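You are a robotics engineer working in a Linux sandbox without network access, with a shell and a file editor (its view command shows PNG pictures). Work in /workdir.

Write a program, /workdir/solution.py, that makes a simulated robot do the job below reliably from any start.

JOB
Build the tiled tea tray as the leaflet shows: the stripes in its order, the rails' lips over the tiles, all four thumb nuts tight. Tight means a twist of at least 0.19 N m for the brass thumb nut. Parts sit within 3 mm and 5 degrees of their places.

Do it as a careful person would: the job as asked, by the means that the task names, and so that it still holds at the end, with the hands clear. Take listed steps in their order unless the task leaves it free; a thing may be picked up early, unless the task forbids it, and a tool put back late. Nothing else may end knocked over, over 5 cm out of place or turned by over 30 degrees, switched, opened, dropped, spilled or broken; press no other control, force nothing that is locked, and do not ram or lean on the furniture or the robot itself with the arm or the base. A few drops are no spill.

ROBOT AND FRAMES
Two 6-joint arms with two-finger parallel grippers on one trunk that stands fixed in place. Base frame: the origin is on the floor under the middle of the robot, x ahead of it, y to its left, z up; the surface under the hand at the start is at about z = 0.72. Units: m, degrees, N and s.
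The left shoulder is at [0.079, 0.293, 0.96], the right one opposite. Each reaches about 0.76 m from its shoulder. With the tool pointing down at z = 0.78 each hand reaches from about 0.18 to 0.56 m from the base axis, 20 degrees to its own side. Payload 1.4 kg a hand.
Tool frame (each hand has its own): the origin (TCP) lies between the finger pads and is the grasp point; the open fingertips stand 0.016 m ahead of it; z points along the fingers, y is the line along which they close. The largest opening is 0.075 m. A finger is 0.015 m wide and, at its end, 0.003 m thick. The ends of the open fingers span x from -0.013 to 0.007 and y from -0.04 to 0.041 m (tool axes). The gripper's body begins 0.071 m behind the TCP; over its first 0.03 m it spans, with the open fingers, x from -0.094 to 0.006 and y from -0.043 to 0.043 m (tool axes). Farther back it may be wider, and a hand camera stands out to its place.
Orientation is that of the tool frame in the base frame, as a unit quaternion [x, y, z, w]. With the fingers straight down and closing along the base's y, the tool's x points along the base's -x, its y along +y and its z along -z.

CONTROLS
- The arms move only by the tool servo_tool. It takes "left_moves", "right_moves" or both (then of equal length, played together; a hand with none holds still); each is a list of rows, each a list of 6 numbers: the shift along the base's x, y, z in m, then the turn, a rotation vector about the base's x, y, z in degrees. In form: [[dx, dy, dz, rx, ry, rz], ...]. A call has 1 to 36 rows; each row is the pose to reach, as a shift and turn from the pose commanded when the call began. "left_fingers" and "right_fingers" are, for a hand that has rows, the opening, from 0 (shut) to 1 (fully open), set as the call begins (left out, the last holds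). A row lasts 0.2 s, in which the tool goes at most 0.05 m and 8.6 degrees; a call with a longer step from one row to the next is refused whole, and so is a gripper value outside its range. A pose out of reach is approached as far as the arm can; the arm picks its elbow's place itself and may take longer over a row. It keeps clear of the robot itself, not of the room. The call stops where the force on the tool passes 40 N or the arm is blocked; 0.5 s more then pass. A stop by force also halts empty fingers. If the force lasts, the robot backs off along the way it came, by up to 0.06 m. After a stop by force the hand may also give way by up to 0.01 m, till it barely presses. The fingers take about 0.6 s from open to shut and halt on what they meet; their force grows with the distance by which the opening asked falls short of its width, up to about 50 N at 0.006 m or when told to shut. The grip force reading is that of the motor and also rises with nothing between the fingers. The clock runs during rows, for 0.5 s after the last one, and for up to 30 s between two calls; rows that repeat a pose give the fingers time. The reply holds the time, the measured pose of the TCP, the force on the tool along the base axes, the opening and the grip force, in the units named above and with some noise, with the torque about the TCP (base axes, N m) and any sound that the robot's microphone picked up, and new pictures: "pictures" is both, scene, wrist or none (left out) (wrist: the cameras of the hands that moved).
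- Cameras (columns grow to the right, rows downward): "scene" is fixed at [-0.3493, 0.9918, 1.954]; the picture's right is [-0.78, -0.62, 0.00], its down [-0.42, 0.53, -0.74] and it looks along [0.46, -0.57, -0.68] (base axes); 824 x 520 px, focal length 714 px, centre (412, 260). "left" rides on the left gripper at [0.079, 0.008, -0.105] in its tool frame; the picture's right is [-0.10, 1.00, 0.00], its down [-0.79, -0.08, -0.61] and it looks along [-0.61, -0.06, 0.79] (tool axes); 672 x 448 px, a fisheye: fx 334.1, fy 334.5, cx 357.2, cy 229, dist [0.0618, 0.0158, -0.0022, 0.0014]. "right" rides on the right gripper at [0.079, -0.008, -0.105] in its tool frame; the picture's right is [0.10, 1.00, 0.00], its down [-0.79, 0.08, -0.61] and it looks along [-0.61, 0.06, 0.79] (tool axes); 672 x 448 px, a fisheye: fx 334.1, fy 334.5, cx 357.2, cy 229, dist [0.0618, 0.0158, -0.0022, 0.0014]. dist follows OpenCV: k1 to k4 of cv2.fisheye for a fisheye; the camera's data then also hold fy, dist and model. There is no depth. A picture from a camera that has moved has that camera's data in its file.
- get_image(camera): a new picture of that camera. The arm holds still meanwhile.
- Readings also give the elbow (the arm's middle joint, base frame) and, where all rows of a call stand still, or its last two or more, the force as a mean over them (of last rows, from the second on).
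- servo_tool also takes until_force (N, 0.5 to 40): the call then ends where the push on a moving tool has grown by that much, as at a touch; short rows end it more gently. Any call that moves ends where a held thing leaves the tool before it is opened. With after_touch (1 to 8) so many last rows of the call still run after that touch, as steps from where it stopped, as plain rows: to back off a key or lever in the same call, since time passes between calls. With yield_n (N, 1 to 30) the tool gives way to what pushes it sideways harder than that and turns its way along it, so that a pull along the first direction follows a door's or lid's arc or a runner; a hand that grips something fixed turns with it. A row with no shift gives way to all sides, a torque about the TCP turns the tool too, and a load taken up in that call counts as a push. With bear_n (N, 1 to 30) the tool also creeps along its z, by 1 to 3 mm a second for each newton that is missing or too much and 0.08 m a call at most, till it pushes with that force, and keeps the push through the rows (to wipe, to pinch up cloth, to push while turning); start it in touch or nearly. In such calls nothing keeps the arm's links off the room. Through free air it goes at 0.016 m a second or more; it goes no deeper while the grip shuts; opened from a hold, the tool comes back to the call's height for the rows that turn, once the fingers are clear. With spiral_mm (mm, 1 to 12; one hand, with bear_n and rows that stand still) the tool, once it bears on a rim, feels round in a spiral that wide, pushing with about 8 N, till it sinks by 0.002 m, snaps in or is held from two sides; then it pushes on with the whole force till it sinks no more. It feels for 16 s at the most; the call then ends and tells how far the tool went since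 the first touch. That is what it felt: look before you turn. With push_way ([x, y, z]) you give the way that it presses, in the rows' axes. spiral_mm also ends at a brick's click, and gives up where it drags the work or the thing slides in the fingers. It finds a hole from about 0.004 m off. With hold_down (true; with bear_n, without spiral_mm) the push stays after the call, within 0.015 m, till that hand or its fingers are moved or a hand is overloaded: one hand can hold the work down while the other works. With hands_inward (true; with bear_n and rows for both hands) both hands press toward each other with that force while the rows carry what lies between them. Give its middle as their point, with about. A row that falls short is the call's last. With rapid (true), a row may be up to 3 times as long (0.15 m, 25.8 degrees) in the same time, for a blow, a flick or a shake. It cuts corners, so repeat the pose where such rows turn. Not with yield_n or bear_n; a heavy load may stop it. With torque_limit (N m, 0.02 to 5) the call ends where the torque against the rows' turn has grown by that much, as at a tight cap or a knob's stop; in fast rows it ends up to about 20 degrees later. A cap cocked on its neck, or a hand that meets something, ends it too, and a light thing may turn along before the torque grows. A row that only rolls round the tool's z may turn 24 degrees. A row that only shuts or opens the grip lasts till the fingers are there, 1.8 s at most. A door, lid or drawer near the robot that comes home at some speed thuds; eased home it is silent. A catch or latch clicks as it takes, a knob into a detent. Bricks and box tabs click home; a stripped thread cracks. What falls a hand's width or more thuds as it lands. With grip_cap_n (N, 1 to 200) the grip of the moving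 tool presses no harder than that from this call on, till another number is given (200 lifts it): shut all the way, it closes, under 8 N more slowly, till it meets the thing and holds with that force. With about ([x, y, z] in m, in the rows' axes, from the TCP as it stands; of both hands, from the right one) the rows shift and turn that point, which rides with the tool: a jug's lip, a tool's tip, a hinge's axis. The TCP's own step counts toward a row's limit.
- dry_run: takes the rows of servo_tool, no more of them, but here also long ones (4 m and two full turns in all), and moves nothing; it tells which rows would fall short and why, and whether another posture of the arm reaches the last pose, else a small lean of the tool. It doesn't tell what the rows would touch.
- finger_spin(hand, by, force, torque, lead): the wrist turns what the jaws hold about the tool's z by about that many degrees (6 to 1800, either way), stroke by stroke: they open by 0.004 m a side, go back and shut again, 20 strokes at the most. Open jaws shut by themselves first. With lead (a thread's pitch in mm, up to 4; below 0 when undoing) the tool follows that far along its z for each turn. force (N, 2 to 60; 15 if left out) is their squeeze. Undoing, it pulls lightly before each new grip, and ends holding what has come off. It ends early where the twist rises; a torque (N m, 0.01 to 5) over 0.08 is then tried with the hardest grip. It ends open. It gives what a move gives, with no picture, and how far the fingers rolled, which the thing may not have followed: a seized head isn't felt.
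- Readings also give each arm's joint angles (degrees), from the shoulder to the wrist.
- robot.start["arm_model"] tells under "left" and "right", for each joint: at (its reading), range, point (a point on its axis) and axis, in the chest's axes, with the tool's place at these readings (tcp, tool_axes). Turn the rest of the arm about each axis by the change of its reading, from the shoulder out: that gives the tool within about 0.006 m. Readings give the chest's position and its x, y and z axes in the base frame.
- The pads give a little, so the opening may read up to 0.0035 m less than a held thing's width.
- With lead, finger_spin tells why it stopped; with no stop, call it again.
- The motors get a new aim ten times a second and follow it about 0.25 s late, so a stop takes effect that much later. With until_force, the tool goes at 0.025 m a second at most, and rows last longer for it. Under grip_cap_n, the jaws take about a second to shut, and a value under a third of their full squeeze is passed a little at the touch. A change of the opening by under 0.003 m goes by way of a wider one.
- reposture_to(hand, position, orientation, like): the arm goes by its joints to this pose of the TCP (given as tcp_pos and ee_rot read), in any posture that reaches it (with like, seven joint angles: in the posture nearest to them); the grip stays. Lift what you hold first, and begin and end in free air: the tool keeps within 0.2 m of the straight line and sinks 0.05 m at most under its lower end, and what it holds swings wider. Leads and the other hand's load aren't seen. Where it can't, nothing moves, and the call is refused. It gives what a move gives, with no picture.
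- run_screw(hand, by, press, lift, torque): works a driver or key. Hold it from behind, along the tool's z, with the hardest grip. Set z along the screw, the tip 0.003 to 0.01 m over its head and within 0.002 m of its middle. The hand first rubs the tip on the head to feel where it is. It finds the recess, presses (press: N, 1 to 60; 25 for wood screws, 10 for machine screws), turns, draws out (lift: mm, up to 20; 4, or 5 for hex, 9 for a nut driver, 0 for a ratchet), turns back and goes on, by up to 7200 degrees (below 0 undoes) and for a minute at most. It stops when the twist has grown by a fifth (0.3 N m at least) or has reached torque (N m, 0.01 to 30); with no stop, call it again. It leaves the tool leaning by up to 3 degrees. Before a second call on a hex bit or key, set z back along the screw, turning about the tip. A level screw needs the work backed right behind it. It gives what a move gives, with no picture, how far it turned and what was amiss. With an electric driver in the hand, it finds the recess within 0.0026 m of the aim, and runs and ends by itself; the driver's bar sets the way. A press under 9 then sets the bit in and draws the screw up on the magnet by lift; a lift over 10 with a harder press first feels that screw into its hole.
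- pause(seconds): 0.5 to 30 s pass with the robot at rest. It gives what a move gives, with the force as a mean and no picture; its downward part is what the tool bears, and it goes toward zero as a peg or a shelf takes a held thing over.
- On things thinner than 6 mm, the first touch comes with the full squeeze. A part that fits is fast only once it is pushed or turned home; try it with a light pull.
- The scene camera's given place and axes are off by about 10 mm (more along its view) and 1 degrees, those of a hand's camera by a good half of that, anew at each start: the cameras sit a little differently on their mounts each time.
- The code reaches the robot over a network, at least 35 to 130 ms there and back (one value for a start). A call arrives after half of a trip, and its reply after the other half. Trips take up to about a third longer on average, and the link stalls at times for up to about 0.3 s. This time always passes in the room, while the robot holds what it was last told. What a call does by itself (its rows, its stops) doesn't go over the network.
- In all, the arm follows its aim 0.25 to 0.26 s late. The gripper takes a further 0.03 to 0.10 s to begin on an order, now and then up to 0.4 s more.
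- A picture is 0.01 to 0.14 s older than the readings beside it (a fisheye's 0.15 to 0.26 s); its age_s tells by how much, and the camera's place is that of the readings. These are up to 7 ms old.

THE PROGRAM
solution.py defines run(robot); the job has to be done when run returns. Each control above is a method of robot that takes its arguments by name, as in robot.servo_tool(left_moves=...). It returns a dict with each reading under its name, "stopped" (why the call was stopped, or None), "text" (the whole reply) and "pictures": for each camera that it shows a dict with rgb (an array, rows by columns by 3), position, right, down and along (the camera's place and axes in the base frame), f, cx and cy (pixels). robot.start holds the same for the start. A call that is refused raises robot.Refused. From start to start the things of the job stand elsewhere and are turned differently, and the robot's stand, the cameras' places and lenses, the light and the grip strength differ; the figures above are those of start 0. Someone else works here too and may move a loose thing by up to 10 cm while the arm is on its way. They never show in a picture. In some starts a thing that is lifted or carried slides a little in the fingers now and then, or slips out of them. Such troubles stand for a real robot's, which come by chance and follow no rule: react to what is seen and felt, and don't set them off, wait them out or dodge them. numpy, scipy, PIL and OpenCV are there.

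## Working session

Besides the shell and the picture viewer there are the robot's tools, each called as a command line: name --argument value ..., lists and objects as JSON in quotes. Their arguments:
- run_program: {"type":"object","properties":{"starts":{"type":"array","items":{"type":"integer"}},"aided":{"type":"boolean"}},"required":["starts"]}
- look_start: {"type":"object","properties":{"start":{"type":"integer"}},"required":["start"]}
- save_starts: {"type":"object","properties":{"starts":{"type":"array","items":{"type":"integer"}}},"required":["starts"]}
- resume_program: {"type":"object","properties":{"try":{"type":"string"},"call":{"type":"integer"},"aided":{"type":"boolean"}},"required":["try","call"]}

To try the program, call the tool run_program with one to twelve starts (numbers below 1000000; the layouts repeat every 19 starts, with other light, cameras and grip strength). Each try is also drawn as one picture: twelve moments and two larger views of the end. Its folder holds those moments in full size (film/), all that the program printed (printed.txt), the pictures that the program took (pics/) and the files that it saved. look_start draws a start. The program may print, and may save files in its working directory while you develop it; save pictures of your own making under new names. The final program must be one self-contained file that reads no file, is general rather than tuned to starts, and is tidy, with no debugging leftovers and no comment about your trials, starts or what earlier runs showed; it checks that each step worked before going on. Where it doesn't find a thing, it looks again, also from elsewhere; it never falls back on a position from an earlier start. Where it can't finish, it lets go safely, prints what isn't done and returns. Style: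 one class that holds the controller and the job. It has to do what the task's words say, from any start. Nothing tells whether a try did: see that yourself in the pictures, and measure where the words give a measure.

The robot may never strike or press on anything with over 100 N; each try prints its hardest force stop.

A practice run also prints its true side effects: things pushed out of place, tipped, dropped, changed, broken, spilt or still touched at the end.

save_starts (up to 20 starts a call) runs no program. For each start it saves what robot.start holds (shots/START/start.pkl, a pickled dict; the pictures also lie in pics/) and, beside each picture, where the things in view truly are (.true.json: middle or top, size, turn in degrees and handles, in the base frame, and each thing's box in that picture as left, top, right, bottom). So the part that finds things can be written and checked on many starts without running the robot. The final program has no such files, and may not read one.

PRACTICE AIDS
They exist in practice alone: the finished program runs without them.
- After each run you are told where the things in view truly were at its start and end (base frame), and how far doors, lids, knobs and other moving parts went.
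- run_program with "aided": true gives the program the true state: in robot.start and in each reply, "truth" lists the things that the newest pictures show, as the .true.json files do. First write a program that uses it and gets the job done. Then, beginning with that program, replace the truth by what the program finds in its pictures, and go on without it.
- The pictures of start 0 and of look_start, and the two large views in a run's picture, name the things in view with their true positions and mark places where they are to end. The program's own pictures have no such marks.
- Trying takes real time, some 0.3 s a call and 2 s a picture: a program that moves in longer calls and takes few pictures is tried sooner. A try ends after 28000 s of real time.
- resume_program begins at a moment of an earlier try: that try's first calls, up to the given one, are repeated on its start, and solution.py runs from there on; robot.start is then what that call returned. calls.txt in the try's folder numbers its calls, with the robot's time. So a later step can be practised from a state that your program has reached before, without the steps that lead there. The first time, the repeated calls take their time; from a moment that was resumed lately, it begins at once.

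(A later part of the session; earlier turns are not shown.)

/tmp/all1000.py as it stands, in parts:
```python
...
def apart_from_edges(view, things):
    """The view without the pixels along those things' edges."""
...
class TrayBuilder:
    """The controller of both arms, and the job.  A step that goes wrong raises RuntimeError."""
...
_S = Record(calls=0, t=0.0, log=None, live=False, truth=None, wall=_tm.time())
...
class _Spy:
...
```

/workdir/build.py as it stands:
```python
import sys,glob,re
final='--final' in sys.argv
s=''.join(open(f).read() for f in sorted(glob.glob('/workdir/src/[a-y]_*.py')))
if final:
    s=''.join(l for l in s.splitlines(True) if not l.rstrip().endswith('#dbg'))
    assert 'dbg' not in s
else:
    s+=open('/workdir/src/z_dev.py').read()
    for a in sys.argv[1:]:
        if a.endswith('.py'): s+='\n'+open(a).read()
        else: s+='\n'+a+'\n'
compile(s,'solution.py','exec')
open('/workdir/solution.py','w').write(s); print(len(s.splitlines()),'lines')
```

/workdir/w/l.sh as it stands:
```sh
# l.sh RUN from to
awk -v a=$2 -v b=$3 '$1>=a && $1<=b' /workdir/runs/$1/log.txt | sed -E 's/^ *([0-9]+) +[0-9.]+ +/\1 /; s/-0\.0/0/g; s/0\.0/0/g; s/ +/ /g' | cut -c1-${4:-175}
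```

run_program --starts '[103,108,115]'

```text
start 103: the program ran to its end; ended at 258 s after 63 calls; force stops 0; side effects: none; picture: runs/018_start103/film.png
truly, at the start (base frame, m): walnut base board middle [0.47, 0.09, 0.746], turned -90.0 degrees; wide white tile middle [0.598, 0.352, 0.733], turned -89.0 degrees; narrow grey tile middle [0.598, 0.312, 0.733], turned -89.0 degrees; wide white tile middle [0.596, 0.479, 0.733], turned -89.0 degrees; narrow black tile middle [0.649, 0.207, 0.725], turned 19.0 degrees; wide beige tile middle [0.597, 0.399, 0.733], turned -89.0 degrees; narrow black tile middle [0.442, 0.357, 0.733], turned -89.0 degrees; wide white tile middle [0.442, 0.317, 0.733], turned -89.0 degrees; narrow grey tile middle [0.596, 0.519, 0.733], turned -89.0 degrees; wide beige tile middle [0.441, 0.43, 0.733], turned -89.0 degrees; narrow grey tile middle [0.441, 0.39, 0.733], turned -89.0 degrees; wide white tile middle [0.44, 0.477, 0.733], turned -89.0 degrees; narrow black tile middle [0.44, 0.517, 0.733], turned -89.0 degrees; long rail middle [0.53, -0.13, 0.735], turned 0.0 degrees; handle bar middle [0.6, -0.253, 0.749], turned -90.0 degrees; long rail middle [0.53, -0.188, 0.735], turned 0.0 degrees
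truly, at the end (base frame, m): walnut base board middle [0.47, 0.09, 0.746], turned -90.0 degrees; wide white tile middle [0.598, 0.352, 0.733], turned -89.0 degrees; narrow grey tile middle [0.598, 0.312, 0.733], turned -89.0 degrees; wide white tile middle [0.596, 0.479, 0.733], turned -89.0 degrees; narrow black tile middle [0.649, 0.207, 0.725], turned 19.0 degrees; wide beige tile middle [0.597, 0.399, 0.733], turned -89.0 degrees; narrow black tile middle [0.442, 0.357, 0.733], turned -89.0 degrees; wide white tile middle [0.442, 0.317, 0.733], turned -89.0 degrees; narrow grey tile middle [0.596, 0.519, 0.733], turned -89.0 degrees; wide beige tile middle [0.441, 0.43, 0.733], turned -89.0 degrees; narrow grey tile middle [0.441, 0.39, 0.733], turned -89.0 degrees; wide white tile middle [0.44, 0.477, 0.733], turned -89.0 degrees; narrow black tile middle [0.44, 0.517, 0.733], turned -89.0 degrees; long rail middle [0.53, -0.13, 0.735], turned 0.0 degrees; handle bar middle [0.6, -0.253, 0.749], turned -90.0 degrees; long rail middle [0.53, -0.188, 0.735], turned 0.0 degrees
None
calls 63 t 258.1 wall 413 cpu 96

start 108: the program ran to its end; ended at 205 s after 50 calls; force stops 0; side effects: none; picture: runs/018_start108/film.png
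truly, at the start (base frame, m): walnut base board middle [0.461, -0.012, 0.746], turned -91.0 degrees; wide white tile middle [0.595, 0.247, 0.733], turned -87.0 degrees; narrow grey tile middle [0.597, 0.207, 0.733], turned -87.0 degrees; wide white tile middle [0.588, 0.374, 0.733], turned -87.0 degrees; narrow black tile middle [0.59, 0.334, 0.733], turned -87.0 degrees; wide beige tile middle [0.592, 0.294, 0.733], turned -87.0 degrees; narrow black tile middle [0.444, 0.194, 0.733], turned -97.0 degrees; wide white tile middle [0.65, 0.091, 0.725], turned -97.0 degrees; narrow grey tile middle [0.586, 0.414, 0.733], turned -87.0 degrees; wide beige tile middle [0.435, 0.319, 0.733], turned -87.0 degrees; narrow grey tile middle [0.437, 0.279, 0.733], turned -87.0 degrees; wide white tile middle [0.432, 0.366, 0.733], turned -87.0 degrees; narrow black tile middle [0.43, 0.406, 0.733], turned -87.0 degrees; long rail middle [0.53, -0.23, 0.735], turned 0.0 degrees; handle bar middle [0.6, -0.353, 0.749], turned -90.0 degrees; long rail middle [0.53, -0.288, 0.735], turned 0.0 degrees
truly, at the end (base frame, m): walnut base board middle [0.461, -0.012, 0.746], turned -91.0 degrees; wide white tile middle [0.595, 0.247, 0.733], turned -87.0 degrees; narrow grey tile middle [0.597, 0.207, 0.733], turned -87.0 degrees; wide white tile middle [0.588, 0.374, 0.733], turned -87.0 degrees; narrow black tile middle [0.59, 0.334, 0.733], turned -87.0 degrees; wide beige tile middle [0.592, 0.294, 0.733], turned -87.0 degrees; narrow black tile middle [0.444, 0.194, 0.733], turned -97.0 degrees; wide white tile middle [0.65, 0.091, 0.725], turned -97.0 degrees; narrow grey tile middle [0.586, 0.414, 0.733], turned -87.0 degrees; wide beige tile middle [0.435, 0.319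, 0.733], turned -87.0 degrees; narrow grey tile middle [0.437, 0.279, 0.733], turned -87.0 degrees; wide white tile middle [0.432, 0.366, 0.733], turned -87.0 degrees; narrow black tile middle [0.43, 0.406, 0.733], turned -87.0 degrees; long rail middle [0.53, -0.23, 0.735], turned 0.0 degrees; handle bar middle [0.461, -0.037, 0.751], turned -1.0 degrees; long rail middle [0.53, -0.288, 0.735], turned 0.0 degrees
None
calls 50 t 205.3 wall 319 cpu 59

start 115: the program ran to its end; ended at 209 s after 54 calls; force stops 0; side effects: none; picture: runs/018_start115/film.png
truly, at the start (base frame, m): walnut base board middle [0.361, -0.375, 0.746], turned -135.0 degrees; wide white tile middle [0.615, -0.389, 0.731], turned 138.0 degrees; narrow grey tile middle [0.537, -0.383, 0.725], turned 148.0 degrees; wide white tile middle [0.712, -0.191, 0.733], turned -135.0 degrees; narrow black tile middle [0.683, -0.219, 0.733], turned -135.0 degrees; wide beige tile middle [0.655, -0.247, 0.733], turned -135.0 degrees; narrow black tile middle [0.517, -0.165, 0.733], turned -135.0 degrees; wide white tile middle [0.488, -0.193, 0.733], turned -135.0 degrees; narrow grey tile middle [0.74, -0.162, 0.733], turned -135.0 degrees; wide beige tile middle [0.568, -0.113, 0.733], turned -135.0 degrees; narrow grey tile middle [0.54, -0.142, 0.733], turned -135.0 degrees; wide white tile middle [0.601, -0.08, 0.733], turned -135.0 degrees; narrow black tile middle [0.63, -0.052, 0.733], turned -135.0 degrees; long rail middle [0.247, -0.573, 0.735], turned -45.0 degrees; handle bar middle [0.21, -0.709, 0.749], turned -135.0 degrees; long rail middle [0.206, -0.614, 0.735], turned -45.0 degrees
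truly, at the end (base frame, m): walnut base board middle [0.361, -0.375, 0.746], turned -135.0 degrees; wide white tile middle [0.615, -0.389, 0.731], turned 138.0 degrees; narrow grey tile middle [0.537, -0.383, 0.725], turned 148.0 degrees; wide white tile middle [0.712, -0.191, 0.733], turned -135.0 degrees; narrow black tile middle [0.683, -0.219, 0.733], turned -135.0 degrees; wide beige tile middle [0.655, -0.247, 0.733], turned -135.0 degrees; narrow black tile middle [0.517, -0.165, 0.733], turned -135.0 degrees; wide white tile middle [0.488, -0.193, 0.733], turned -135.0 degrees; narrow grey tile middle [0.74, -0.162, 0.733], turned -135.0 degrees; wide beige tile middle [0.568, -0.113, 0.733], turned -135.0 degrees; narrow grey tile middle [0.54, -0.142, 0.733], turned -135.0 degrees; wide white tile middle [0.601, -0.08, 0.733], turned -135.0 degrees; narrow black tile middle [0.63, -0.052, 0.733], turned -135.0 degrees; long rail middle [0.247, -0.573, 0.735], turned -45.0 degrees; handle bar middle [0.344, -0.393, 0.751], turned -45.0 degrees; long rail middle [0.207, -0.613, 0.735], turned -44.0 degrees
None
calls 54 t 208.8 wall 325 cpu 80
```

```bash
cd /workdir; for s in 103 108 115; do echo == $s; grep -E 'STEP|PLAN|TROUBLE|RAKE|PUSH|scan|gripped' runs/018_start$s/log.txt | cut -c1-170; done; bash w/l.sh 018_start108 38 46 150
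```

```text
== 103
  28  110.5 PUSH bar right [609.9 -302.5 765.0] [0.0 -1.0 -0.0] 34.00 cost 0.56
  34  156.7 STEP tipped
  35  161.6 TROUBLE the bar is not where it was
  39  172.1 scan [608.0 -305.9 720.0] found bar-TIPPED [602.5 -355.6 719.6 -178.8] 0.60 missing []
  40  188.3 PLAN bar-TIPPED [602.8 -355.4 720.0 -179.0] right cost 0.43 off 32.23 rot [12.6 -0.0 179.6] spot [473.6 97.7 737.8 -89.1]
  43  193.4 gripped bar-TIPPED gap 11.10 of 12.00
  51  219.2 scan [471.8 97.1 720.0] found bar [453.2 95.8 730.2 90.9] 0.57 missing []
  52  234.5 PLAN bar [453.1 95.5 730.0 90.8] left cost 1.02 off -52.23 rot [0.0 -8.0 0.0] spot None
  55  238.9 gripped bar gap 21.80 of 23.00
== 108
  28  110.7 PUSH bar right [588.4 -351.8 765.0] [-0.0 1.0 0.0] 34.00 cost 0.56
  34  155.8 STEP tipped
  35  160.7 TROUBLE the bar is not where it was
  39  170.7 scan [588.2 -346.5 720.0] found bar [588.4 -343.1 727.8 -2.2] 0.78 missing []
  40  180.5 PLAN bar [588.2 -343.2 728.0 -2.2] right cost 0.21 off -32.23 rot [0.0 -8.0 0.0] spot None
  42  183.8 gripped bar gap 22.10 of 23.00
== 115
  20   78.6 PUSH bar right [214.0 -710.1 765.0] [0.7 0.7 0.0] 34.00 cost 0.00
  26  121.5 STEP tipped
  27  126.2 TROUBLE the bar is not where it was
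  31  136.9 scan [217.3 -708.0 720.0] found bar-TIPPED [228.0 -696.0 728.1 -44.3] 0.80 missing []
  32  150.3 PLAN bar-TIPPED [228.0 -696.1 728.0 -44.3] right cost 1.55 off -34.41 rot [0.0 -16.0 0.0] spot [381.9 -353.9 737.8 15.5]
  35  154.8 gripped bar-TIPPED gap 10.80 of 12.00
  42  173.4 scan [382.1 -354.8 720.0] found bar [387.4 -371.5 731.1 15.4] 0.61 missing []
  43  185.4 PLAN bar [387.1 -371.0 730.0 15.2] right cost 0.06 off -20.00 rot [0.0 0.0 0.0] spot None
  46  189.8 gripped bar gap 22.20 of 23.00
38 . r [562.2 -330.5 845.1 -35.3] lag [-1.2 0.1 -0.6 0 0.4 0.3] F [-0.9 0.1 -1.0] Mz 00 G 40 gap 0 PIC 
38 look [-0.1 -0.8 -1.8 -0.2 -0.2 -0.2] fix [-0.1 -0.8 -1.8 -0.2 -0.2 -0.2] share 0.81
39 . r [562.0 -345.4 848.0 24.8] lag [0.1 1.4 0.8 -0.3 -0.1 -0.2] F [0.9 0.1 0.7] Mz 03 G 40 gap 0 PIC 
39 look [0.4 1.6 0.9 0.1 0.2 0.2] fix [0.3 0.9 -0.8 -0.1 0 0] share 0.83
39 scan [588.2 -346.5 720] found bar [588.4 -343.1 727.8 -2.2] 0.78 missing []
40 . r [569.5 -346.0 777.0 -2.2] lag [1.0 1.9 0.8 -0.1 -0.1 0.2] F [2.0 -0.6 0.5] Mz 00 G 0 gap 34.0 PIC 
40 look [-0.7 -0.1 0.8 0.1 0 0.2] fix [-0.4 0.6 0 0.1 0 0.1] share 0.82 focus 0.84 [588.2 -343.2 728.0 -2.2] tilt 00
40 PLAN bar [588.2 -343.2 728.0 -2.2] right cost 0.21 off -32.23 rot [0 -8.0 0] spot None
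41 . r [570 -347.7 750.2 -2.7] lag [1.2 0.7 0.5 -0.1 -0.1 0] F [-4.8 0.7 -0.1] Mz 02 G 0 gap 34.0 
42 . r [570.2 -347.6 750.1 -2.7] lag [1.4 0.8 0.4 -0.2 0 0] F [-0.6 0.5 0.8] Mz 00 G 52 gap 22.1 
42 gripped bar gap 22.10 of 23.00
43 . r [570.2 -347.0 764.4 -2.7] lag [0.1 0.6 -0.7 0 0.2 0] F [10.9 -2.0 -2.4] Mz 01 G 52 gap 22.1 
44 . r [458.1 -61.3 771.2 89.2] lag [-0.6 -0.4 0.3 -0.3 -0.1 -0.1] F [-1.3 -1.1 0.5] Mz 01 G 52 gap 22.1 PIC 
44 look [-0.7 -0.6 0.1 0.1 -0.3 0] fix [-0.7 -0.6 0.1 0.1 -0.3 0] share 0.73 held 0.63 [-31.5 -0.1 22.6] [0 -7.8 0.1]
45 . r [459.5 -60.1 754.6 89.2] lag [0.3 0.6 1.4 -0.1 -0.4 -0.2] F [-0.9 0.4 -0.2] Mz 01 G 52 gap 22.1 
46 . r [459.5 -60.1 754.5 89.2] lag [0.3 0.6 1.3 -0.1 -0.4 -0.2] F [-0.8 -0.5 1.5] Mz 02 G 0 gap 34.2 
```

```bash
cd /workdir; for r in runs/017_*; do echo $r $(tail -1 $r/printed.txt); done; nproc
```

```text
runs/017_start107 calls 567 t 2402.0 wall 4376 cpu 909
runs/017_start108 calls 614 t 1644.2 wall 3570 cpu 309
runs/017_start109 calls 630 t 1785.8 wall 4006 cpu 414
runs/017_start110 calls 659 t 1789.2 wall 3766 cpu 327
runs/017_start111 calls 718 t 2402.1 wall 4661 cpu 673
runs/017_start112 calls 814 t 2400.6 wall 4984 cpu 662
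runs/017_start113 calls 492 t 2400.8 wall 4481 cpu 974
runs/017_start114 calls 471 t 2400.5 wall 4548 cpu 1050
runs/017_start115 calls 341 t 1221.2 wall 2637 cpu 455
runs/017_start116 calls 671 t 2400.6 wall 4133 cpu 553
runs/017_start117 calls 406 t 1290.3 wall 2667 cpu 376
runs/017_start118 calls 564 t 1603.5 wall 3294 cpu 302
2
```

```bash
cd /workdir; cat > w/x12.py <<'EOF'
_keep, _persist = _Spy.keep, TrayBuilder.persist
_S.begun = 0
def _capped(self, name, k, r):
    _keep(self, name, k, r)
    if _S.t > 2400 or _S.t - _S.begun > 520: raise SystemError('time cap')
def _timed(self, *a):
    _S.begun = _S.t
    return _persist(self, *a)
_Spy.keep, TrayBuilder.persist = _capped, _timed
EOF
python build.py w/x12.py; rm -rf src_019; cp -r src src_019
```

```text
2735 lines
```

run_program --starts '[119,120,121,122,123,124,125,126,127,128,129,134]'

```text
start 119: the program ran to its end; ended at 1645 s after 603 calls; force stops 0; side effects: none; picture: runs/019_start119/film.png
truly, at the start (base frame, m): walnut base board middle [0.461, 0.087, 0.746], turned -94.0 degrees; wide white tile middle [0.582, 0.342, 0.733], turned -89.0 degrees; narrow grey tile middle [0.582, 0.302, 0.733], turned -89.0 degrees; wide white tile middle [0.581, 0.469, 0.733], turned -89.0 degrees; narrow black tile middle [0.722, 0.234, 0.725], turned 19.0 degrees; wide beige tile middle [0.582, 0.389, 0.733], turned -89.0 degrees; narrow black tile middle [0.426, 0.348, 0.733], turned -89.0 degrees; wide white tile middle [0.426, 0.308, 0.733], turned -89.0 degrees; narrow grey tile middle [0.58, 0.509, 0.733], turned -89.0 degrees; wide beige tile middle [0.425, 0.421, 0.733], turned -89.0 degrees; narrow grey tile middle [0.426, 0.381, 0.733], turned -89.0 degrees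; wide white tile middle [0.425, 0.468, 0.733], turned -89.0 degrees; narrow black tile middle [0.424, 0.508, 0.733], turned -89.0 degrees; long rail middle [0.53, -0.13, 0.735], turned 0.0 degrees; handle bar middle [0.6, -0.253, 0.749], turned -90.0 degrees; long rail middle [0.53, -0.188, 0.735], turned 0.0 degrees
truly, at the end (base frame, m): walnut base board middle [0.461, 0.087, 0.746], turned -94.0 degrees; wide white tile middle [0.461, 0.072, 0.735], turned -94.0 degrees; narrow grey tile middle [0.459, 0.049, 0.735], turned -94.0 degrees; wide white tile middle [0.453, -0.021, 0.735], turned -94.0 degrees; narrow black tile middle [0.452, -0.044, 0.735], turned 86.0 degrees; wide beige tile middle [0.457, 0.025, 0.735], turned -94.0 degrees; narrow black tile middle [0.466, 0.142, 0.735], turned -94.0 degrees; wide white tile middle [0.471, 0.212, 0.735], turned -94.0 degrees; narrow grey tile middle [0.455, 0.002, 0.735], turned -94.0 degrees; wide beige tile middle [0.464, 0.119, 0.735], turned -94.0 degrees; narrow grey tile middle [0.47, 0.188, 0.735], turned -94.0 degrees; wide white tile middle [0.468, 0.165, 0.735], turned -94.0 degrees; narrow black tile middle [0.463, 0.096, 0.735], turned -94.0 degrees; long rail middle [0.542, 0.08, 0.74], turned 86.0 degrees; handle bar middle [0.449, -0.065, 0.768], turned -94.0 degrees; long rail middle [0.381, 0.092, 0.74], turned -94.0 degrees
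The tray is built.
calls 603 t 1644.6 wall 3075 cpu 225

start 120: the program ran to its end; ended at 1528 s after 580 calls; force stops 0; side effects: none; picture: runs/019_start120/film.png
truly, at the start (base frame, m): walnut base board middle [0.37, -0.01, 0.746], turned -90.0 degrees; wide white tile middle [0.488, 0.242, 0.733], turned -90.0 degrees; narrow grey tile middle [0.488, 0.202, 0.733], turned -90.0 degrees; wide white tile middle [0.488, 0.369, 0.733], turned -90.0 degrees; narrow black tile middle [0.488, 0.329, 0.733], turned -90.0 degrees; wide beige tile middle [0.488, 0.289, 0.733], turned -90.0 degrees; narrow black tile middle [0.546, 0.107, 0.725], turned 139.0 degrees; wide white tile middle [0.332, 0.209, 0.733], turned -90.0 degrees; narrow grey tile middle [0.488, 0.409, 0.733], turned -90.0 degrees; wide beige tile middle [0.332, 0.322, 0.733], turned -90.0 degrees; narrow grey tile middle [0.332, 0.282, 0.733], turned -90.0 degrees; wide white tile middle [0.332, 0.369, 0.733], turned -90.0 degrees; narrow black tile middle [0.332, 0.409, 0.733], turned -90.0 degrees; long rail middle [0.43, -0.23, 0.735], turned 0.0 degrees; handle bar middle [0.5, -0.353, 0.749], turned -90.0 degrees; long rail middle [0.43, -0.288, 0.735], turned 0.0 degrees
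truly, at the end (base frame, m): walnut base board middle [0.37, -0.011, 0.746], turned -90.0 degrees; wide white tile middle [0.371, -0.025, 0.735], turned -90.0 degrees; narrow grey tile middle [0.371, -0.049, 0.735], turned -90.0 degrees; wide white tile middle [0.371, -0.119, 0.735], turned -90.0 degrees; narrow black tile middle [0.371, -0.002, 0.735], turned -90.0 degrees; wide beige tile middle [0.371, -0.073, 0.735], turned -90.0 degrees; narrow black tile middle [0.37, -0.142, 0.735], turned 90.0 degrees; wide white tile middle [0.372, 0.068, 0.735], turned -90.0 degrees; narrow grey tile middle [0.371, -0.096, 0.735], turned -90.0 degrees; wide beige tile middle [0.371, 0.021, 0.735], turned -90.0 degrees; narrow grey tile middle [0.371, 0.092, 0.735], turned -90.0 degrees; wide white tile middle [0.371, 0.115, 0.735], turned -90.0 degrees; narrow black tile middle [0.371, 0.044, 0.735], turned -90.0 degrees; long rail middle [0.451, -0.01, 0.74], turned 90.0 degrees; handle bar middle [0.371, 0.142, 0.768], turned -90.0 degrees; long rail middle [0.29, -0.011, 0.74], turned -90.0 degrees
The tray is built.
calls 580 t 1527.9 wall 2869 cpu 209

start 121: the program ran to its end; ended at 1811 s after 692 calls; force stops 0; side effects: none; picture: runs/019_start121/film.png
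truly, at the start (base frame, m): walnut base board middle [0.461, 0.008, 0.746], turned -89.0 degrees; wide white tile middle [0.65, 0.141, 0.725], turned 93.0 degrees; narrow grey tile middle [0.594, 0.208, 0.733], turned -90.0 degrees; wide white tile middle [0.593, 0.375, 0.733], turned -90.0 degrees; narrow black tile middle [0.593, 0.335, 0.733], turned -90.0 degrees; wide beige tile middle [0.593, 0.295, 0.733], turned -90.0 degrees; narrow black tile middle [0.438, 0.254, 0.733], turned -90.0 degrees; wide white tile middle [0.438, 0.214, 0.733], turned -90.0 degrees; narrow grey tile middle [0.592, 0.415, 0.733], turned -90.0 degrees; wide beige tile middle [0.437, 0.327, 0.733], turned -90.0 degrees; narrow grey tile middle [0.437, 0.287, 0.733], turned -90.0 degrees; wide white tile middle [0.437, 0.374, 0.733], turned -90.0 degrees; narrow black tile middle [0.436, 0.414, 0.733], turned -90.0 degrees; long rail middle [0.53, -0.23, 0.735], turned 0.0 degrees; handle bar middle [0.6, -0.353, 0.749], turned -90.0 degrees; long rail middle [0.53, -0.288, 0.735], turned 0.0 degrees
truly, at the end (base frame, m): walnut base board middle [0.46, 0.008, 0.746], turned -90.0 degrees; wide white tile middle [0.46, -0.1, 0.735], turned 90.0 degrees; narrow grey tile middle [0.461, -0.03, 0.735], turned -90.0 degrees; wide white tile middle [0.461, -0.007, 0.735], turned -90.0 degrees; narrow black tile middle [0.461, -0.123, 0.735], turned -90.0 degrees; wide beige tile middle [0.461, -0.053, 0.735], turned -90.0 degrees; narrow black tile middle [0.459, 0.063, 0.735], turned -89.0 degrees; wide white tile middle [0.46, 0.086, 0.735], turned -89.0 degrees; narrow grey tile middle [0.461, -0.076, 0.735], turned -90.0 degrees; wide beige tile middle [0.46, 0.04, 0.735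], turned -89.0 degrees; narrow grey tile middle [0.46, 0.11, 0.735], turned -90.0 degrees; wide white tile middle [0.46, 0.134, 0.735], turned -90.0 degrees; narrow black tile middle [0.461, 0.017, 0.735], turned -89.0 degrees; long rail middle [0.541, 0.008, 0.74], turned 90.0 degrees; handle bar middle [0.46, 0.16, 0.768], turned 90.0 degrees; long rail middle [0.38, 0.008, 0.74], turned -90.0 degrees
The tray is built.
calls 692 t 1810.5 wall 3372 cpu 246

start 122: the program ran to its end; ended at 1723 s after 630 calls; force stops 0; side effects: none; picture: runs/019_start122/film.png
truly, at the start (base frame, m): walnut base board middle [0.47, 0.09, 0.746], turned -90.0 degrees; wide white tile middle [0.598, 0.352, 0.733], turned -89.0 degrees; narrow grey tile middle [0.598, 0.312, 0.733], turned -89.0 degrees; wide white tile middle [0.596, 0.479, 0.733], turned -89.0 degrees; narrow black tile middle [0.649, 0.207, 0.725], turned 19.0 degrees; wide beige tile middle [0.597, 0.399, 0.733], turned -89.0 degrees; narrow black tile middle [0.442, 0.357, 0.733], turned -89.0 degrees; wide white tile middle [0.442, 0.317, 0.733], turned -89.0 degrees; narrow grey tile middle [0.596, 0.519, 0.733], turned -89.0 degrees; wide beige tile middle [0.441, 0.43, 0.733], turned -89.0 degrees; narrow grey tile middle [0.441, 0.39, 0.733], turned -89.0 degrees; wide white tile middle [0.44, 0.477, 0.733], turned -89.0 degrees; narrow black tile middle [0.44, 0.517, 0.733], turned -89.0 degrees; long rail middle [0.53, -0.13, 0.735], turned 0.0 degrees; handle bar middle [0.6, -0.253, 0.749], turned -90.0 degrees; long rail middle [0.53, -0.188, 0.735], turned 0.0 degrees
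truly, at the end (base frame, m): walnut base board middle [0.468, 0.089, 0.746], turned -91.0 degrees; wide white tile middle [0.469, 0.074, 0.735], turned -91.0 degrees; narrow grey tile middle [0.468, 0.051, 0.735], turned -91.0 degrees; wide white tile middle [0.467, -0.019, 0.735], turned -91.0 degrees; narrow black tile middle [0.467, -0.043, 0.735], turned 89.0 degrees; wide beige tile middle [0.468, 0.028, 0.735], turned -91.0 degrees; narrow black tile middle [0.469, 0.145, 0.735], turned -91.0 degrees; wide white tile middle [0.47, 0.214, 0.735], turned -91.0 degrees; narrow grey tile middle [0.468, 0.004, 0.735], turned -91.0 degrees; wide beige tile middle [0.469, 0.121, 0.735], turned -91.0 degrees; narrow grey tile middle [0.47, 0.191, 0.735], turned -91.0 degrees; wide white tile middle [0.47, 0.168, 0.735], turned -91.0 degrees; narrow black tile middle [0.469, 0.098, 0.735], turned -91.0 degrees; long rail middle [0.549, 0.088, 0.74], turned 89.0 degrees; handle bar middle [0.467, -0.064, 0.768], turned -91.0 degrees; long rail middle [0.388, 0.09, 0.74], turned -91.0 degrees
The tray is built.
calls 630 t 1722.8 wall 3323 cpu 264

start 123: the program ran to its end; ended at 1791 s after 658 calls; force stops 0; side effects: none; picture: runs/019_start123/film.png
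truly, at the start (base frame, m): walnut base board middle [0.456, -0.047, 0.746], turned -88.0 degrees; wide white tile middle [0.591, 0.2, 0.733], turned -89.0 degrees; narrow grey tile middle [0.631, 0.038, 0.725], turned 151.0 degrees; wide white tile middle [0.588, 0.327, 0.733], turned -89.0 degrees; narrow black tile middle [0.589, 0.287, 0.733], turned -89.0 degrees; wide beige tile middle [0.59, 0.247, 0.733], turned -89.0 degrees; narrow black tile middle [0.435, 0.203, 0.733], turned -89.0 degrees; wide white tile middle [0.436, 0.163, 0.733], turned -89.0 degrees; narrow grey tile middle [0.587, 0.367, 0.733], turned -89.0 degrees; wide beige tile middle [0.433, 0.276, 0.733], turned -89.0 degrees; narrow grey tile middle [0.434, 0.236, 0.733], turned -89.0 degrees; wide white tile middle [0.432, 0.323, 0.733], turned -89.0 degrees; narrow black tile middle [0.431, 0.363, 0.733], turned -89.0 degrees; long rail middle [0.53, -0.28, 0.735], turned 0.0 degrees; handle bar middle [0.6, -0.403, 0.749], turned -90.0 degrees; long rail middle [0.53, -0.338, 0.735], turned 0.0 degrees
truly, at the end (base frame, m): walnut base board middle [0.455, -0.047, 0.746], turned -89.0 degrees; wide white tile middle [0.458, -0.154, 0.735], turned -88.0 degrees; narrow grey tile middle [0.457, -0.131, 0.735], turned 91.0 degrees; wide white tile middle [0.456, -0.061, 0.735], turned -89.0 degrees; narrow black tile middle [0.459, -0.178, 0.735], turned -89.0 degrees; wide beige tile middle [0.457, -0.108, 0.735], turned -89.0 degrees; narrow black tile middle [0.455, -0.038, 0.735], turned -89.0 degrees; wide white tile middle [0.454, 0.032, 0.735], turned -88.0 degrees; narrow grey tile middle [0.456, -0.084, 0.735], turned -89.0 degrees; wide beige tile middle [0.455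, -0.014, 0.735], turned -88.0 degrees; narrow grey tile middle [0.453, 0.055, 0.735], turned -89.0 degrees; wide white tile middle [0.452, 0.078, 0.735], turned -89.0 degrees; narrow black tile middle [0.454, 0.009, 0.735], turned -88.0 degrees; long rail middle [0.375, -0.049, 0.74], turned -89.0 degrees; handle bar middle [0.451, 0.105, 0.768], turned -89.0 degrees; long rail middle [0.536, -0.044, 0.74], turned 91.0 degrees
The tray is built.
calls 658 t 1790.6 wall 3231 cpu 267

start 124: the program ran to its end; ended at 945 s after 252 calls; force stops 0; side effects: none; picture: runs/019_start124/film.png
truly, at the start (base frame, m): walnut base board middle [0.485, -0.049, 0.746], turned -88.0 degrees; wide white tile middle [0.588, 0.192, 0.733], turned -90.0 degrees; narrow grey tile middle [0.665, 0.079, 0.729], turned 8.0 degrees; wide white tile middle [0.588, 0.319, 0.733], turned -90.0 degrees; narrow black tile middle [0.588, 0.279, 0.733], turned -90.0 degrees; wide beige tile middle [0.672, 0.239, 0.732], turned 90.0 degrees; narrow black tile middle [0.432, 0.199, 0.733], turned -90.0 degrees; wide white tile middle [0.432, 0.159, 0.733], turned -90.0 degrees; narrow grey tile middle [0.588, 0.359, 0.733], turned -90.0 degrees; wide beige tile middle [0.432, 0.272, 0.733], turned -90.0 degrees; narrow grey tile middle [0.335, 0.295, 0.725], turned -2.0 degrees; wide white tile middle [0.432, 0.319, 0.733], turned -90.0 degrees; narrow black tile middle [0.432, 0.359, 0.733], turned -90.0 degrees; long rail middle [0.53, -0.28, 0.735], turned 0.0 degrees; handle bar middle [0.6, -0.403, 0.749], turned -90.0 degrees; long rail middle [0.53, -0.338, 0.735], turned 0.0 degrees
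truly, at the end (base frame, m): walnut base board middle [0.485, -0.049, 0.746], turned -88.0 degrees; wide white tile middle [0.588, 0.192, 0.733], turned -90.0 degrees; narrow grey tile middle [0.665, 0.079, 0.729], turned 8.0 degrees; wide white tile middle [0.486, -0.063, 0.735], turned -88.0 degrees; narrow black tile middle [0.588, 0.279, 0.733], turned -90.0 degrees; wide beige tile middle [0.673, 0.239, 0.732], turned 90.0 degrees; narrow black tile middle [0.485, -0.04, 0.735], turned -88.0 degrees; wide white tile middle [0.482, 0.03, 0.735], turned -88.0 degrees; narrow grey tile middle [0.487, -0.087, 0.735], turned -88.0 degrees; wide beige tile middle [0.484, -0.016, 0.735], turned -88.0 degrees; narrow grey tile middle [0.482, 0.053, 0.735], turned -88.0 degrees; wide white tile middle [0.481, 0.076, 0.735], turned -88.0 degrees; narrow black tile middle [0.483, 0.007, 0.735], turned -88.0 degrees; long rail middle [0.53, -0.28, 0.735], turned 0.0 degrees; handle bar middle [0.6, -0.403, 0.749], turned -90.0 degrees; long rail middle [0.53, -0.338, 0.735], turned 0.0 degrees

              ^^^^^^^^^^^^^^^^^^^^^^^^^^^^^^^^^^^^^^^^^^^^^^^^^^^
  File "solution.py", line 1539, in move
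    return self.servo(arm, commands, **options)
           ~~~~~~~~~~^^^^^^^^^^^^^^^^^^^^^^^^^^
  File "solution.py", line 1511, in servo
    reply = self.robot.servo_tool(**options)
  File "solution.py", line 2705, in call
    self.keep(name, k, r)
    ~~~~~~~~~^^^^^^^^^^^^
  File "solution.py", line 2731, in _capped
    if _S.t > 2400 or _S.t - _S.begun > 520: raise SystemError('time cap')
                                             ^^^^^^^^^^^^^^^^^^^^^^^^^^^^^
SystemError: time cap

calls 252 t 944.7 wall 1937 cpu 382

start 125: the program ran to its end; ended at 1646 s after 602 calls; force stops 0; side effects: none; picture: runs/019_start125/film.png
truly, at the start (base frame, m): walnut base board middle [0.42, -0.11, 0.746], turned -90.0 degrees; wide white tile middle [0.538, 0.141, 0.733], turned -90.0 degrees; narrow grey tile middle [0.538, 0.101, 0.733], turned -90.0 degrees; wide white tile middle [0.538, 0.268, 0.733], turned -90.0 degrees; narrow black tile middle [0.677, 0.165, 0.725], turned -169.0 degrees; wide beige tile middle [0.538, 0.188, 0.733], turned -90.0 degrees; narrow black tile middle [0.382, 0.148, 0.733], turned -90.0 degrees; wide white tile middle [0.382, 0.108, 0.733], turned -90.0 degrees; narrow grey tile middle [0.538, 0.308, 0.733], turned -90.0 degrees; wide beige tile middle [0.382, 0.221, 0.733], turned -90.0 degrees; narrow grey tile middle [0.382, 0.181, 0.733], turned -90.0 degrees; wide white tile middle [0.382, 0.268, 0.733], turned -90.0 degrees; narrow black tile middle [0.382, 0.308, 0.733], turned -90.0 degrees; long rail middle [0.48, -0.33, 0.735], turned 0.0 degrees; handle bar middle [0.55, -0.453, 0.749], turned -90.0 degrees; long rail middle [0.48, -0.388, 0.735], turned 0.0 degrees
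truly, at the end (base frame, m): walnut base board middle [0.42, -0.11, 0.746], turned -90.0 degrees; wide white tile middle [0.42, -0.218, 0.735], turned -90.0 degrees; narrow grey tile middle [0.42, -0.195, 0.735], turned -90.0 degrees; wide white tile middle [0.42, -0.124, 0.735], turned -90.0 degrees; narrow black tile middle [0.42, -0.242, 0.735], turned -90.0 degrees; wide beige tile middle [0.42, -0.172, 0.735], turned -90.0 degrees; narrow black tile middle [0.421, -0.101, 0.735], turned -90.0 degrees; wide white tile middle [0.421, -0.032, 0.735], turned -90.0 degrees; narrow grey tile middle [0.42, -0.148, 0.735], turned -90.0 degrees; wide beige tile middle [0.42, -0.078, 0.735], turned -90.0 degrees; narrow grey tile middle [0.42, -0.009, 0.735], turned -90.0 degrees; wide white tile middle [0.421, 0.015, 0.735], turned -90.0 degrees; narrow black tile middle [0.42, -0.055, 0.735], turned -90.0 degrees; long rail middle [0.339, -0.11, 0.74], turned -90.0 degrees; handle bar middle [0.42, 0.042, 0.768], turned -90.0 degrees; long rail middle [0.5, -0.11, 0.74], turned 90.0 degrees
The tray is built.
calls 602 t 1646.1 wall 3046 cpu 269

start 126: the program ran to its end; ended at 1641 s after 588 calls; force stops 0; side effects: none; picture: runs/019_start126/film.png
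truly, at the start (base frame, m): walnut base board middle [0.42, 0.04, 0.746], turned -90.0 degrees; wide white tile middle [0.538, 0.291, 0.733], turned -90.0 degrees; narrow grey tile middle [0.292, 0.055, 0.725], turned 175.0 degrees; wide white tile middle [0.538, 0.418, 0.733], turned -90.0 degrees; narrow black tile middle [0.702, 0.338, 0.725], turned 17.0 degrees; wide beige tile middle [0.538, 0.338, 0.733], turned -90.0 degrees; narrow black tile middle [0.632, 0.145, 0.725], turned 18.0 degrees; wide white tile middle [0.382, 0.258, 0.733], turned -90.0 degrees; narrow grey tile middle [0.538, 0.458, 0.733], turned -90.0 degrees; wide beige tile middle [0.382, 0.371, 0.733], turned -90.0 degrees; narrow grey tile middle [0.551, 0.244, 0.733], turned 95.0 degrees; wide white tile middle [0.382, 0.418, 0.733], turned -90.0 degrees; narrow black tile middle [0.28, 0.403, 0.725], turned -1.0 degrees; long rail middle [0.48, -0.18, 0.735], turned 0.0 degrees; handle bar middle [0.55, -0.303, 0.749], turned -90.0 degrees; long rail middle [0.48, -0.238, 0.735], turned 0.0 degrees
truly, at the end (base frame, m): walnut base board middle [0.42, 0.04, 0.746], turned -90.0 degrees; wide white tile middle [0.421, 0.026, 0.735], turned -90.0 degrees; narrow grey tile middle [0.421, 0.141, 0.735], turned -90.0 degrees; wide white tile middle [0.421, -0.068, 0.735], turned -90.0 degrees; narrow black tile middle [0.42, -0.092, 0.735], turned 90.0 degrees; wide beige tile middle [0.421, -0.022, 0.735], turned -90.0 degrees; narrow black tile middle [0.421, 0.049, 0.735], turned 90.0 degrees; wide white tile middle [0.421, 0.165, 0.735], turned -90.0 degrees; narrow grey tile middle [0.42, -0.045, 0.735], turned -90.0 degrees; wide beige tile middle [0.421, 0.072, 0.735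], turned -90.0 degrees; narrow grey tile middle [0.421, 0.001, 0.735], turned 90.0 degrees; wide white tile middle [0.421, 0.118, 0.735], turned -90.0 degrees; narrow black tile middle [0.421, 0.095, 0.735], turned -90.0 degrees; long rail middle [0.501, 0.039, 0.74], turned 90.0 degrees; handle bar middle [0.421, 0.194, 0.768], turned 90.0 degrees; long rail middle [0.34, 0.039, 0.74], turned -90.0 degrees
The tray is built.
calls 588 t 1640.7 wall 2961 cpu 224

start 127: the program ran to its end; ended at 1627 s after 627 calls; force stops 0; side effects: none; picture: runs/019_start127/film.png
truly, at the start (base frame, m): walnut base board middle [0.461, -0.012, 0.746], turned -91.0 degrees; wide white tile middle [0.595, 0.247, 0.733], turned -87.0 degrees; narrow grey tile middle [0.597, 0.207, 0.733], turned -87.0 degrees; wide white tile middle [0.588, 0.374, 0.733], turned -87.0 degrees; narrow black tile middle [0.59, 0.334, 0.733], turned -87.0 degrees; wide beige tile middle [0.592, 0.294, 0.733], turned -87.0 degrees; narrow black tile middle [0.444, 0.194, 0.733], turned -97.0 degrees; wide white tile middle [0.65, 0.091, 0.725], turned -97.0 degrees; narrow grey tile middle [0.586, 0.414, 0.733], turned -87.0 degrees; wide beige tile middle [0.435, 0.319, 0.733], turned -87.0 degrees; narrow grey tile middle [0.437, 0.279, 0.733], turned -87.0 degrees; wide white tile middle [0.432, 0.366, 0.733], turned -87.0 degrees; narrow black tile middle [0.43, 0.406, 0.733], turned -87.0 degrees; long rail middle [0.53, -0.23, 0.735], turned 0.0 degrees; handle bar middle [0.6, -0.353, 0.749], turned -90.0 degrees; long rail middle [0.53, -0.288, 0.735], turned 0.0 degrees
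truly, at the end (base frame, m): walnut base board middle [0.46, -0.012, 0.746], turned -91.0 degrees; wide white tile middle [0.46, -0.025, 0.735], turned -91.0 degrees; narrow grey tile middle [0.459, -0.096, 0.735], turned -91.0 degrees; wide white tile middle [0.462, 0.067, 0.735], turned -91.0 degrees; narrow black tile middle [0.458, -0.143, 0.735], turned -91.0 degrees; wide beige tile middle [0.459, -0.073, 0.735], turned -91.0 degrees; narrow black tile middle [0.46, -0.002, 0.735], turned -91.0 degrees; wide white tile middle [0.458, -0.119, 0.735], turned -91.0 degrees; narrow grey tile middle [0.459, -0.048, 0.735], turned -91.0 degrees; wide beige tile middle [0.461, 0.021, 0.735], turned -91.0 degrees; narrow grey tile middle [0.462, 0.09, 0.735], turned -91.0 degrees; wide white tile middle [0.463, 0.113, 0.735], turned -91.0 degrees; narrow black tile middle [0.461, 0.044, 0.735], turned -91.0 degrees; long rail middle [0.54, -0.013, 0.74], turned 89.0 degrees; handle bar middle [0.463, 0.141, 0.768], turned -91.0 degrees; long rail middle [0.379, -0.011, 0.74], turned -91.0 degrees
The tray is built.
calls 627 t 1626.6 wall 3150 cpu 224

start 128: the program ran to its end; ended at 1712 s after 622 calls; force stops 0; side effects: none; picture: runs/019_start128/film.png
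truly, at the start (base frame, m): walnut base board middle [0.47, -0.01, 0.746], turned -90.0 degrees; wide white tile middle [0.586, 0.244, 0.733], turned -91.0 degrees; narrow grey tile middle [0.585, 0.204, 0.733], turned -91.0 degrees; wide white tile middle [0.588, 0.371, 0.733], turned -91.0 degrees; narrow black tile middle [0.587, 0.331, 0.733], turned -91.0 degrees; wide beige tile middle [0.587, 0.291, 0.733], turned -91.0 degrees; narrow black tile middle [0.656, 0.142, 0.725], turned -104.0 degrees; wide white tile middle [0.429, 0.214, 0.733], turned -91.0 degrees; narrow grey tile middle [0.589, 0.411, 0.733], turned -91.0 degrees; wide beige tile middle [0.431, 0.327, 0.733], turned -91.0 degrees; narrow grey tile middle [0.402, 0.265, 0.733], turned -91.0 degrees; wide white tile middle [0.432, 0.374, 0.733], turned -91.0 degrees; narrow black tile middle [0.433, 0.414, 0.733], turned -91.0 degrees; long rail middle [0.53, -0.23, 0.735], turned 0.0 degrees; handle bar middle [0.6, -0.353, 0.749], turned -90.0 degrees; long rail middle [0.53, -0.288, 0.735], turned 0.0 degrees
truly, at the end (base frame, m): walnut base board middle [0.47, -0.01, 0.746], turned -90.0 degrees; wide white tile middle [0.47, -0.025, 0.735], turned -90.0 degrees; narrow grey tile middle [0.47, -0.048, 0.735], turned -90.0 degrees; wide white tile middle [0.47, -0.118, 0.735], turned -90.0 degrees; narrow black tile middle [0.47, -0.002, 0.735], turned -90.0 degrees; wide beige tile middle [0.471, -0.071, 0.735], turned -90.0 degrees; narrow black tile middle [0.47, -0.141, 0.735], turned -90.0 degrees; wide white tile middle [0.47, 0.068, 0.735], turned 90.0 degrees; narrow grey tile middle [0.47, -0.095, 0.735], turned -90.0 degrees; wide beige tile middle [0.47, 0.021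, 0.735], turned -90.0 degrees; narrow grey tile middle [0.47, 0.091, 0.735], turned -90.0 degrees; wide white tile middle [0.47, 0.115, 0.735], turned -90.0 degrees; narrow black tile middle [0.47, 0.044, 0.735], turned -90.0 degrees; long rail middle [0.55, -0.009, 0.74], turned 90.0 degrees; handle bar middle [0.469, 0.143, 0.768], turned -90.0 degrees; long rail middle [0.389, -0.009, 0.74], turned -90.0 degrees
The tray is built.
calls 622 t 1711.6 wall 3220 cpu 261

start 129: the program ran to its end; ended at 888 s after 235 calls; force stops 0; side effects: none; picture: runs/019_start129/film.png
truly, at the start (base frame, m): walnut base board middle [0.461, -0.008, 0.746], turned -96.0 degrees; wide white tile middle [0.709, 0.095, 0.725], turned -1.0 degrees; narrow grey tile middle [0.588, 0.202, 0.733], turned -90.0 degrees; wide white tile middle [0.588, 0.369, 0.733], turned -90.0 degrees; narrow black tile middle [0.588, 0.329, 0.733], turned -90.0 degrees; wide beige tile middle [0.672, 0.277, 0.732], turned -89.0 degrees; narrow black tile middle [0.432, 0.249, 0.733], turned -90.0 degrees; wide white tile middle [0.432, 0.209, 0.733], turned -90.0 degrees; narrow grey tile middle [0.588, 0.409, 0.733], turned -90.0 degrees; wide beige tile middle [0.432, 0.322, 0.733], turned -90.0 degrees; narrow grey tile middle [0.432, 0.282, 0.733], turned -90.0 degrees; wide white tile middle [0.432, 0.369, 0.733], turned -90.0 degrees; narrow black tile middle [0.432, 0.409, 0.733], turned -90.0 degrees; long rail middle [0.53, -0.23, 0.735], turned 0.0 degrees; handle bar middle [0.6, -0.353, 0.749], turned -90.0 degrees; long rail middle [0.53, -0.288, 0.735], turned 0.0 degrees
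truly, at the end (base frame, m): walnut base board middle [0.461, -0.008, 0.746], turned -96.0 degrees; wide white tile middle [0.709, 0.095, 0.725], turned -1.0 degrees; narrow grey tile middle [0.457, -0.048, 0.735], turned -96.0 degrees; wide white tile middle [0.46, -0.023, 0.735], turned -96.0 degrees; narrow black tile middle [0.588, 0.328, 0.733], turned -90.0 degrees; wide beige tile middle [0.673, 0.277, 0.732], turned -89.0 degrees; narrow black tile middle [0.466, 0.047, 0.735], turned -96.0 degrees; wide white tile middle [0.469, 0.07, 0.735], turned -96.0 degrees; narrow grey tile middle [0.588, 0.408, 0.733], turned -90.0 degrees; wide beige tile middle [0.465, 0.024, 0.735], turned -96.0 degrees; narrow grey tile middle [0.472, 0.094, 0.735], turned -96.0 degrees; wide white tile middle [0.474, 0.117, 0.735], turned -96.0 degrees; narrow black tile middle [0.462, 0.001, 0.735], turned -96.0 degrees; long rail middle [0.53, -0.23, 0.735], turned 0.0 degrees; handle bar middle [0.6, -0.353, 0.749], turned -90.0 degrees; long rail middle [0.53, -0.288, 0.735], turned 0.0 degrees
.move(arm, self.lifted(arm, here, height), above, goal, **options)
  File "solution.py", line 1539, in move
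    return self.servo(arm, commands, **options)
           ~~~~~~~~~~^^^^^^^^^^^^^^^^^^^^^^^^^^
  File "solution.py", line 1511, in servo
    reply = self.robot.servo_tool(**options)
  File "solution.py", line 2705, in call
    self.keep(name, k, r)
    ~~~~~~~~~^^^^^^^^^^^^
  File "solution.py", line 2731, in _capped
    if _S.t > 2400 or _S.t - _S.begun > 520: raise SystemError('time cap')
                                             ^^^^^^^^^^^^^^^^^^^^^^^^^^^^^
SystemError: time cap

calls 235 t 887.9 wall 1783 cpu 339

start 134: the program ran to its end; ended at 1469 s after 578 calls; force stops 0; side effects: none; picture: runs/019_start134/film.png
truly, at the start (base frame, m): walnut base board middle [0.361, -0.375, 0.746], turned -135.0 degrees; wide white tile middle [0.615, -0.389, 0.731], turned 139.0 degrees; narrow grey tile middle [0.538, -0.383, 0.725], turned 148.0 degrees; wide white tile middle [0.712, -0.19, 0.733], turned -135.0 degrees; narrow black tile middle [0.684, -0.219, 0.733], turned -135.0 degrees; wide beige tile middle [0.655, -0.247, 0.733], turned -135.0 degrees; narrow black tile middle [0.517, -0.165, 0.733], turned -135.0 degrees; wide white tile middle [0.488, -0.193, 0.733], turned -135.0 degrees; narrow grey tile middle [0.74, -0.162, 0.733], turned -135.0 degrees; wide beige tile middle [0.568, -0.113, 0.733], turned -135.0 degrees; narrow grey tile middle [0.54, -0.142, 0.733], turned -135.0 degrees; wide white tile middle [0.601, -0.08, 0.733], turned -135.0 degrees; narrow black tile middle [0.63, -0.052, 0.733], turned -135.0 degrees; long rail middle [0.248, -0.573, 0.735], turned -45.0 degrees; handle bar middle [0.21, -0.709, 0.749], turned -135.0 degrees; long rail middle [0.207, -0.614, 0.735], turned -45.0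 degrees
truly, at the end (base frame, m): walnut base board middle [0.361, -0.375, 0.746], turned -135.0 degrees; wide white tile middle [0.417, -0.319, 0.735], turned 46.0 degrees; narrow grey tile middle [0.433, -0.302, 0.735], turned 45.0 degrees; wide white tile middle [0.285, -0.451, 0.735], turned -135.0 degrees; narrow black tile middle [0.268, -0.467, 0.735], turned -135.0 degrees; wide beige tile middle [0.319, -0.418, 0.735], turned -135.0 degrees; narrow black tile middle [0.4, -0.335, 0.735], turned -134.0 degrees; wide white tile middle [0.45, -0.286, 0.735], turned -135.0 degrees; narrow grey tile middle [0.302, -0.435, 0.735], turned -135.0 degrees; wide beige tile middle [0.384, -0.352, 0.735], turned -134.0 degrees; narrow grey tile middle [0.335, -0.401, 0.735], turned -134.0 degrees; wide white tile middle [0.351, -0.385, 0.735], turned -134.0 degrees; narrow black tile middle [0.368, -0.368, 0.735], turned -135.0 degrees; long rail middle [0.304, -0.317, 0.74], turned -135.0 degrees; handle bar middle [0.469, -0.267, 0.768], turned -135.0 degrees; long rail middle [0.418, -0.431, 0.74], turned 45.0 degrees
Gave up, as the nut is out of reach.  Not done: nut 3, nut 4
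calls 578 t 1468.8 wall 2621 cpu 269
```

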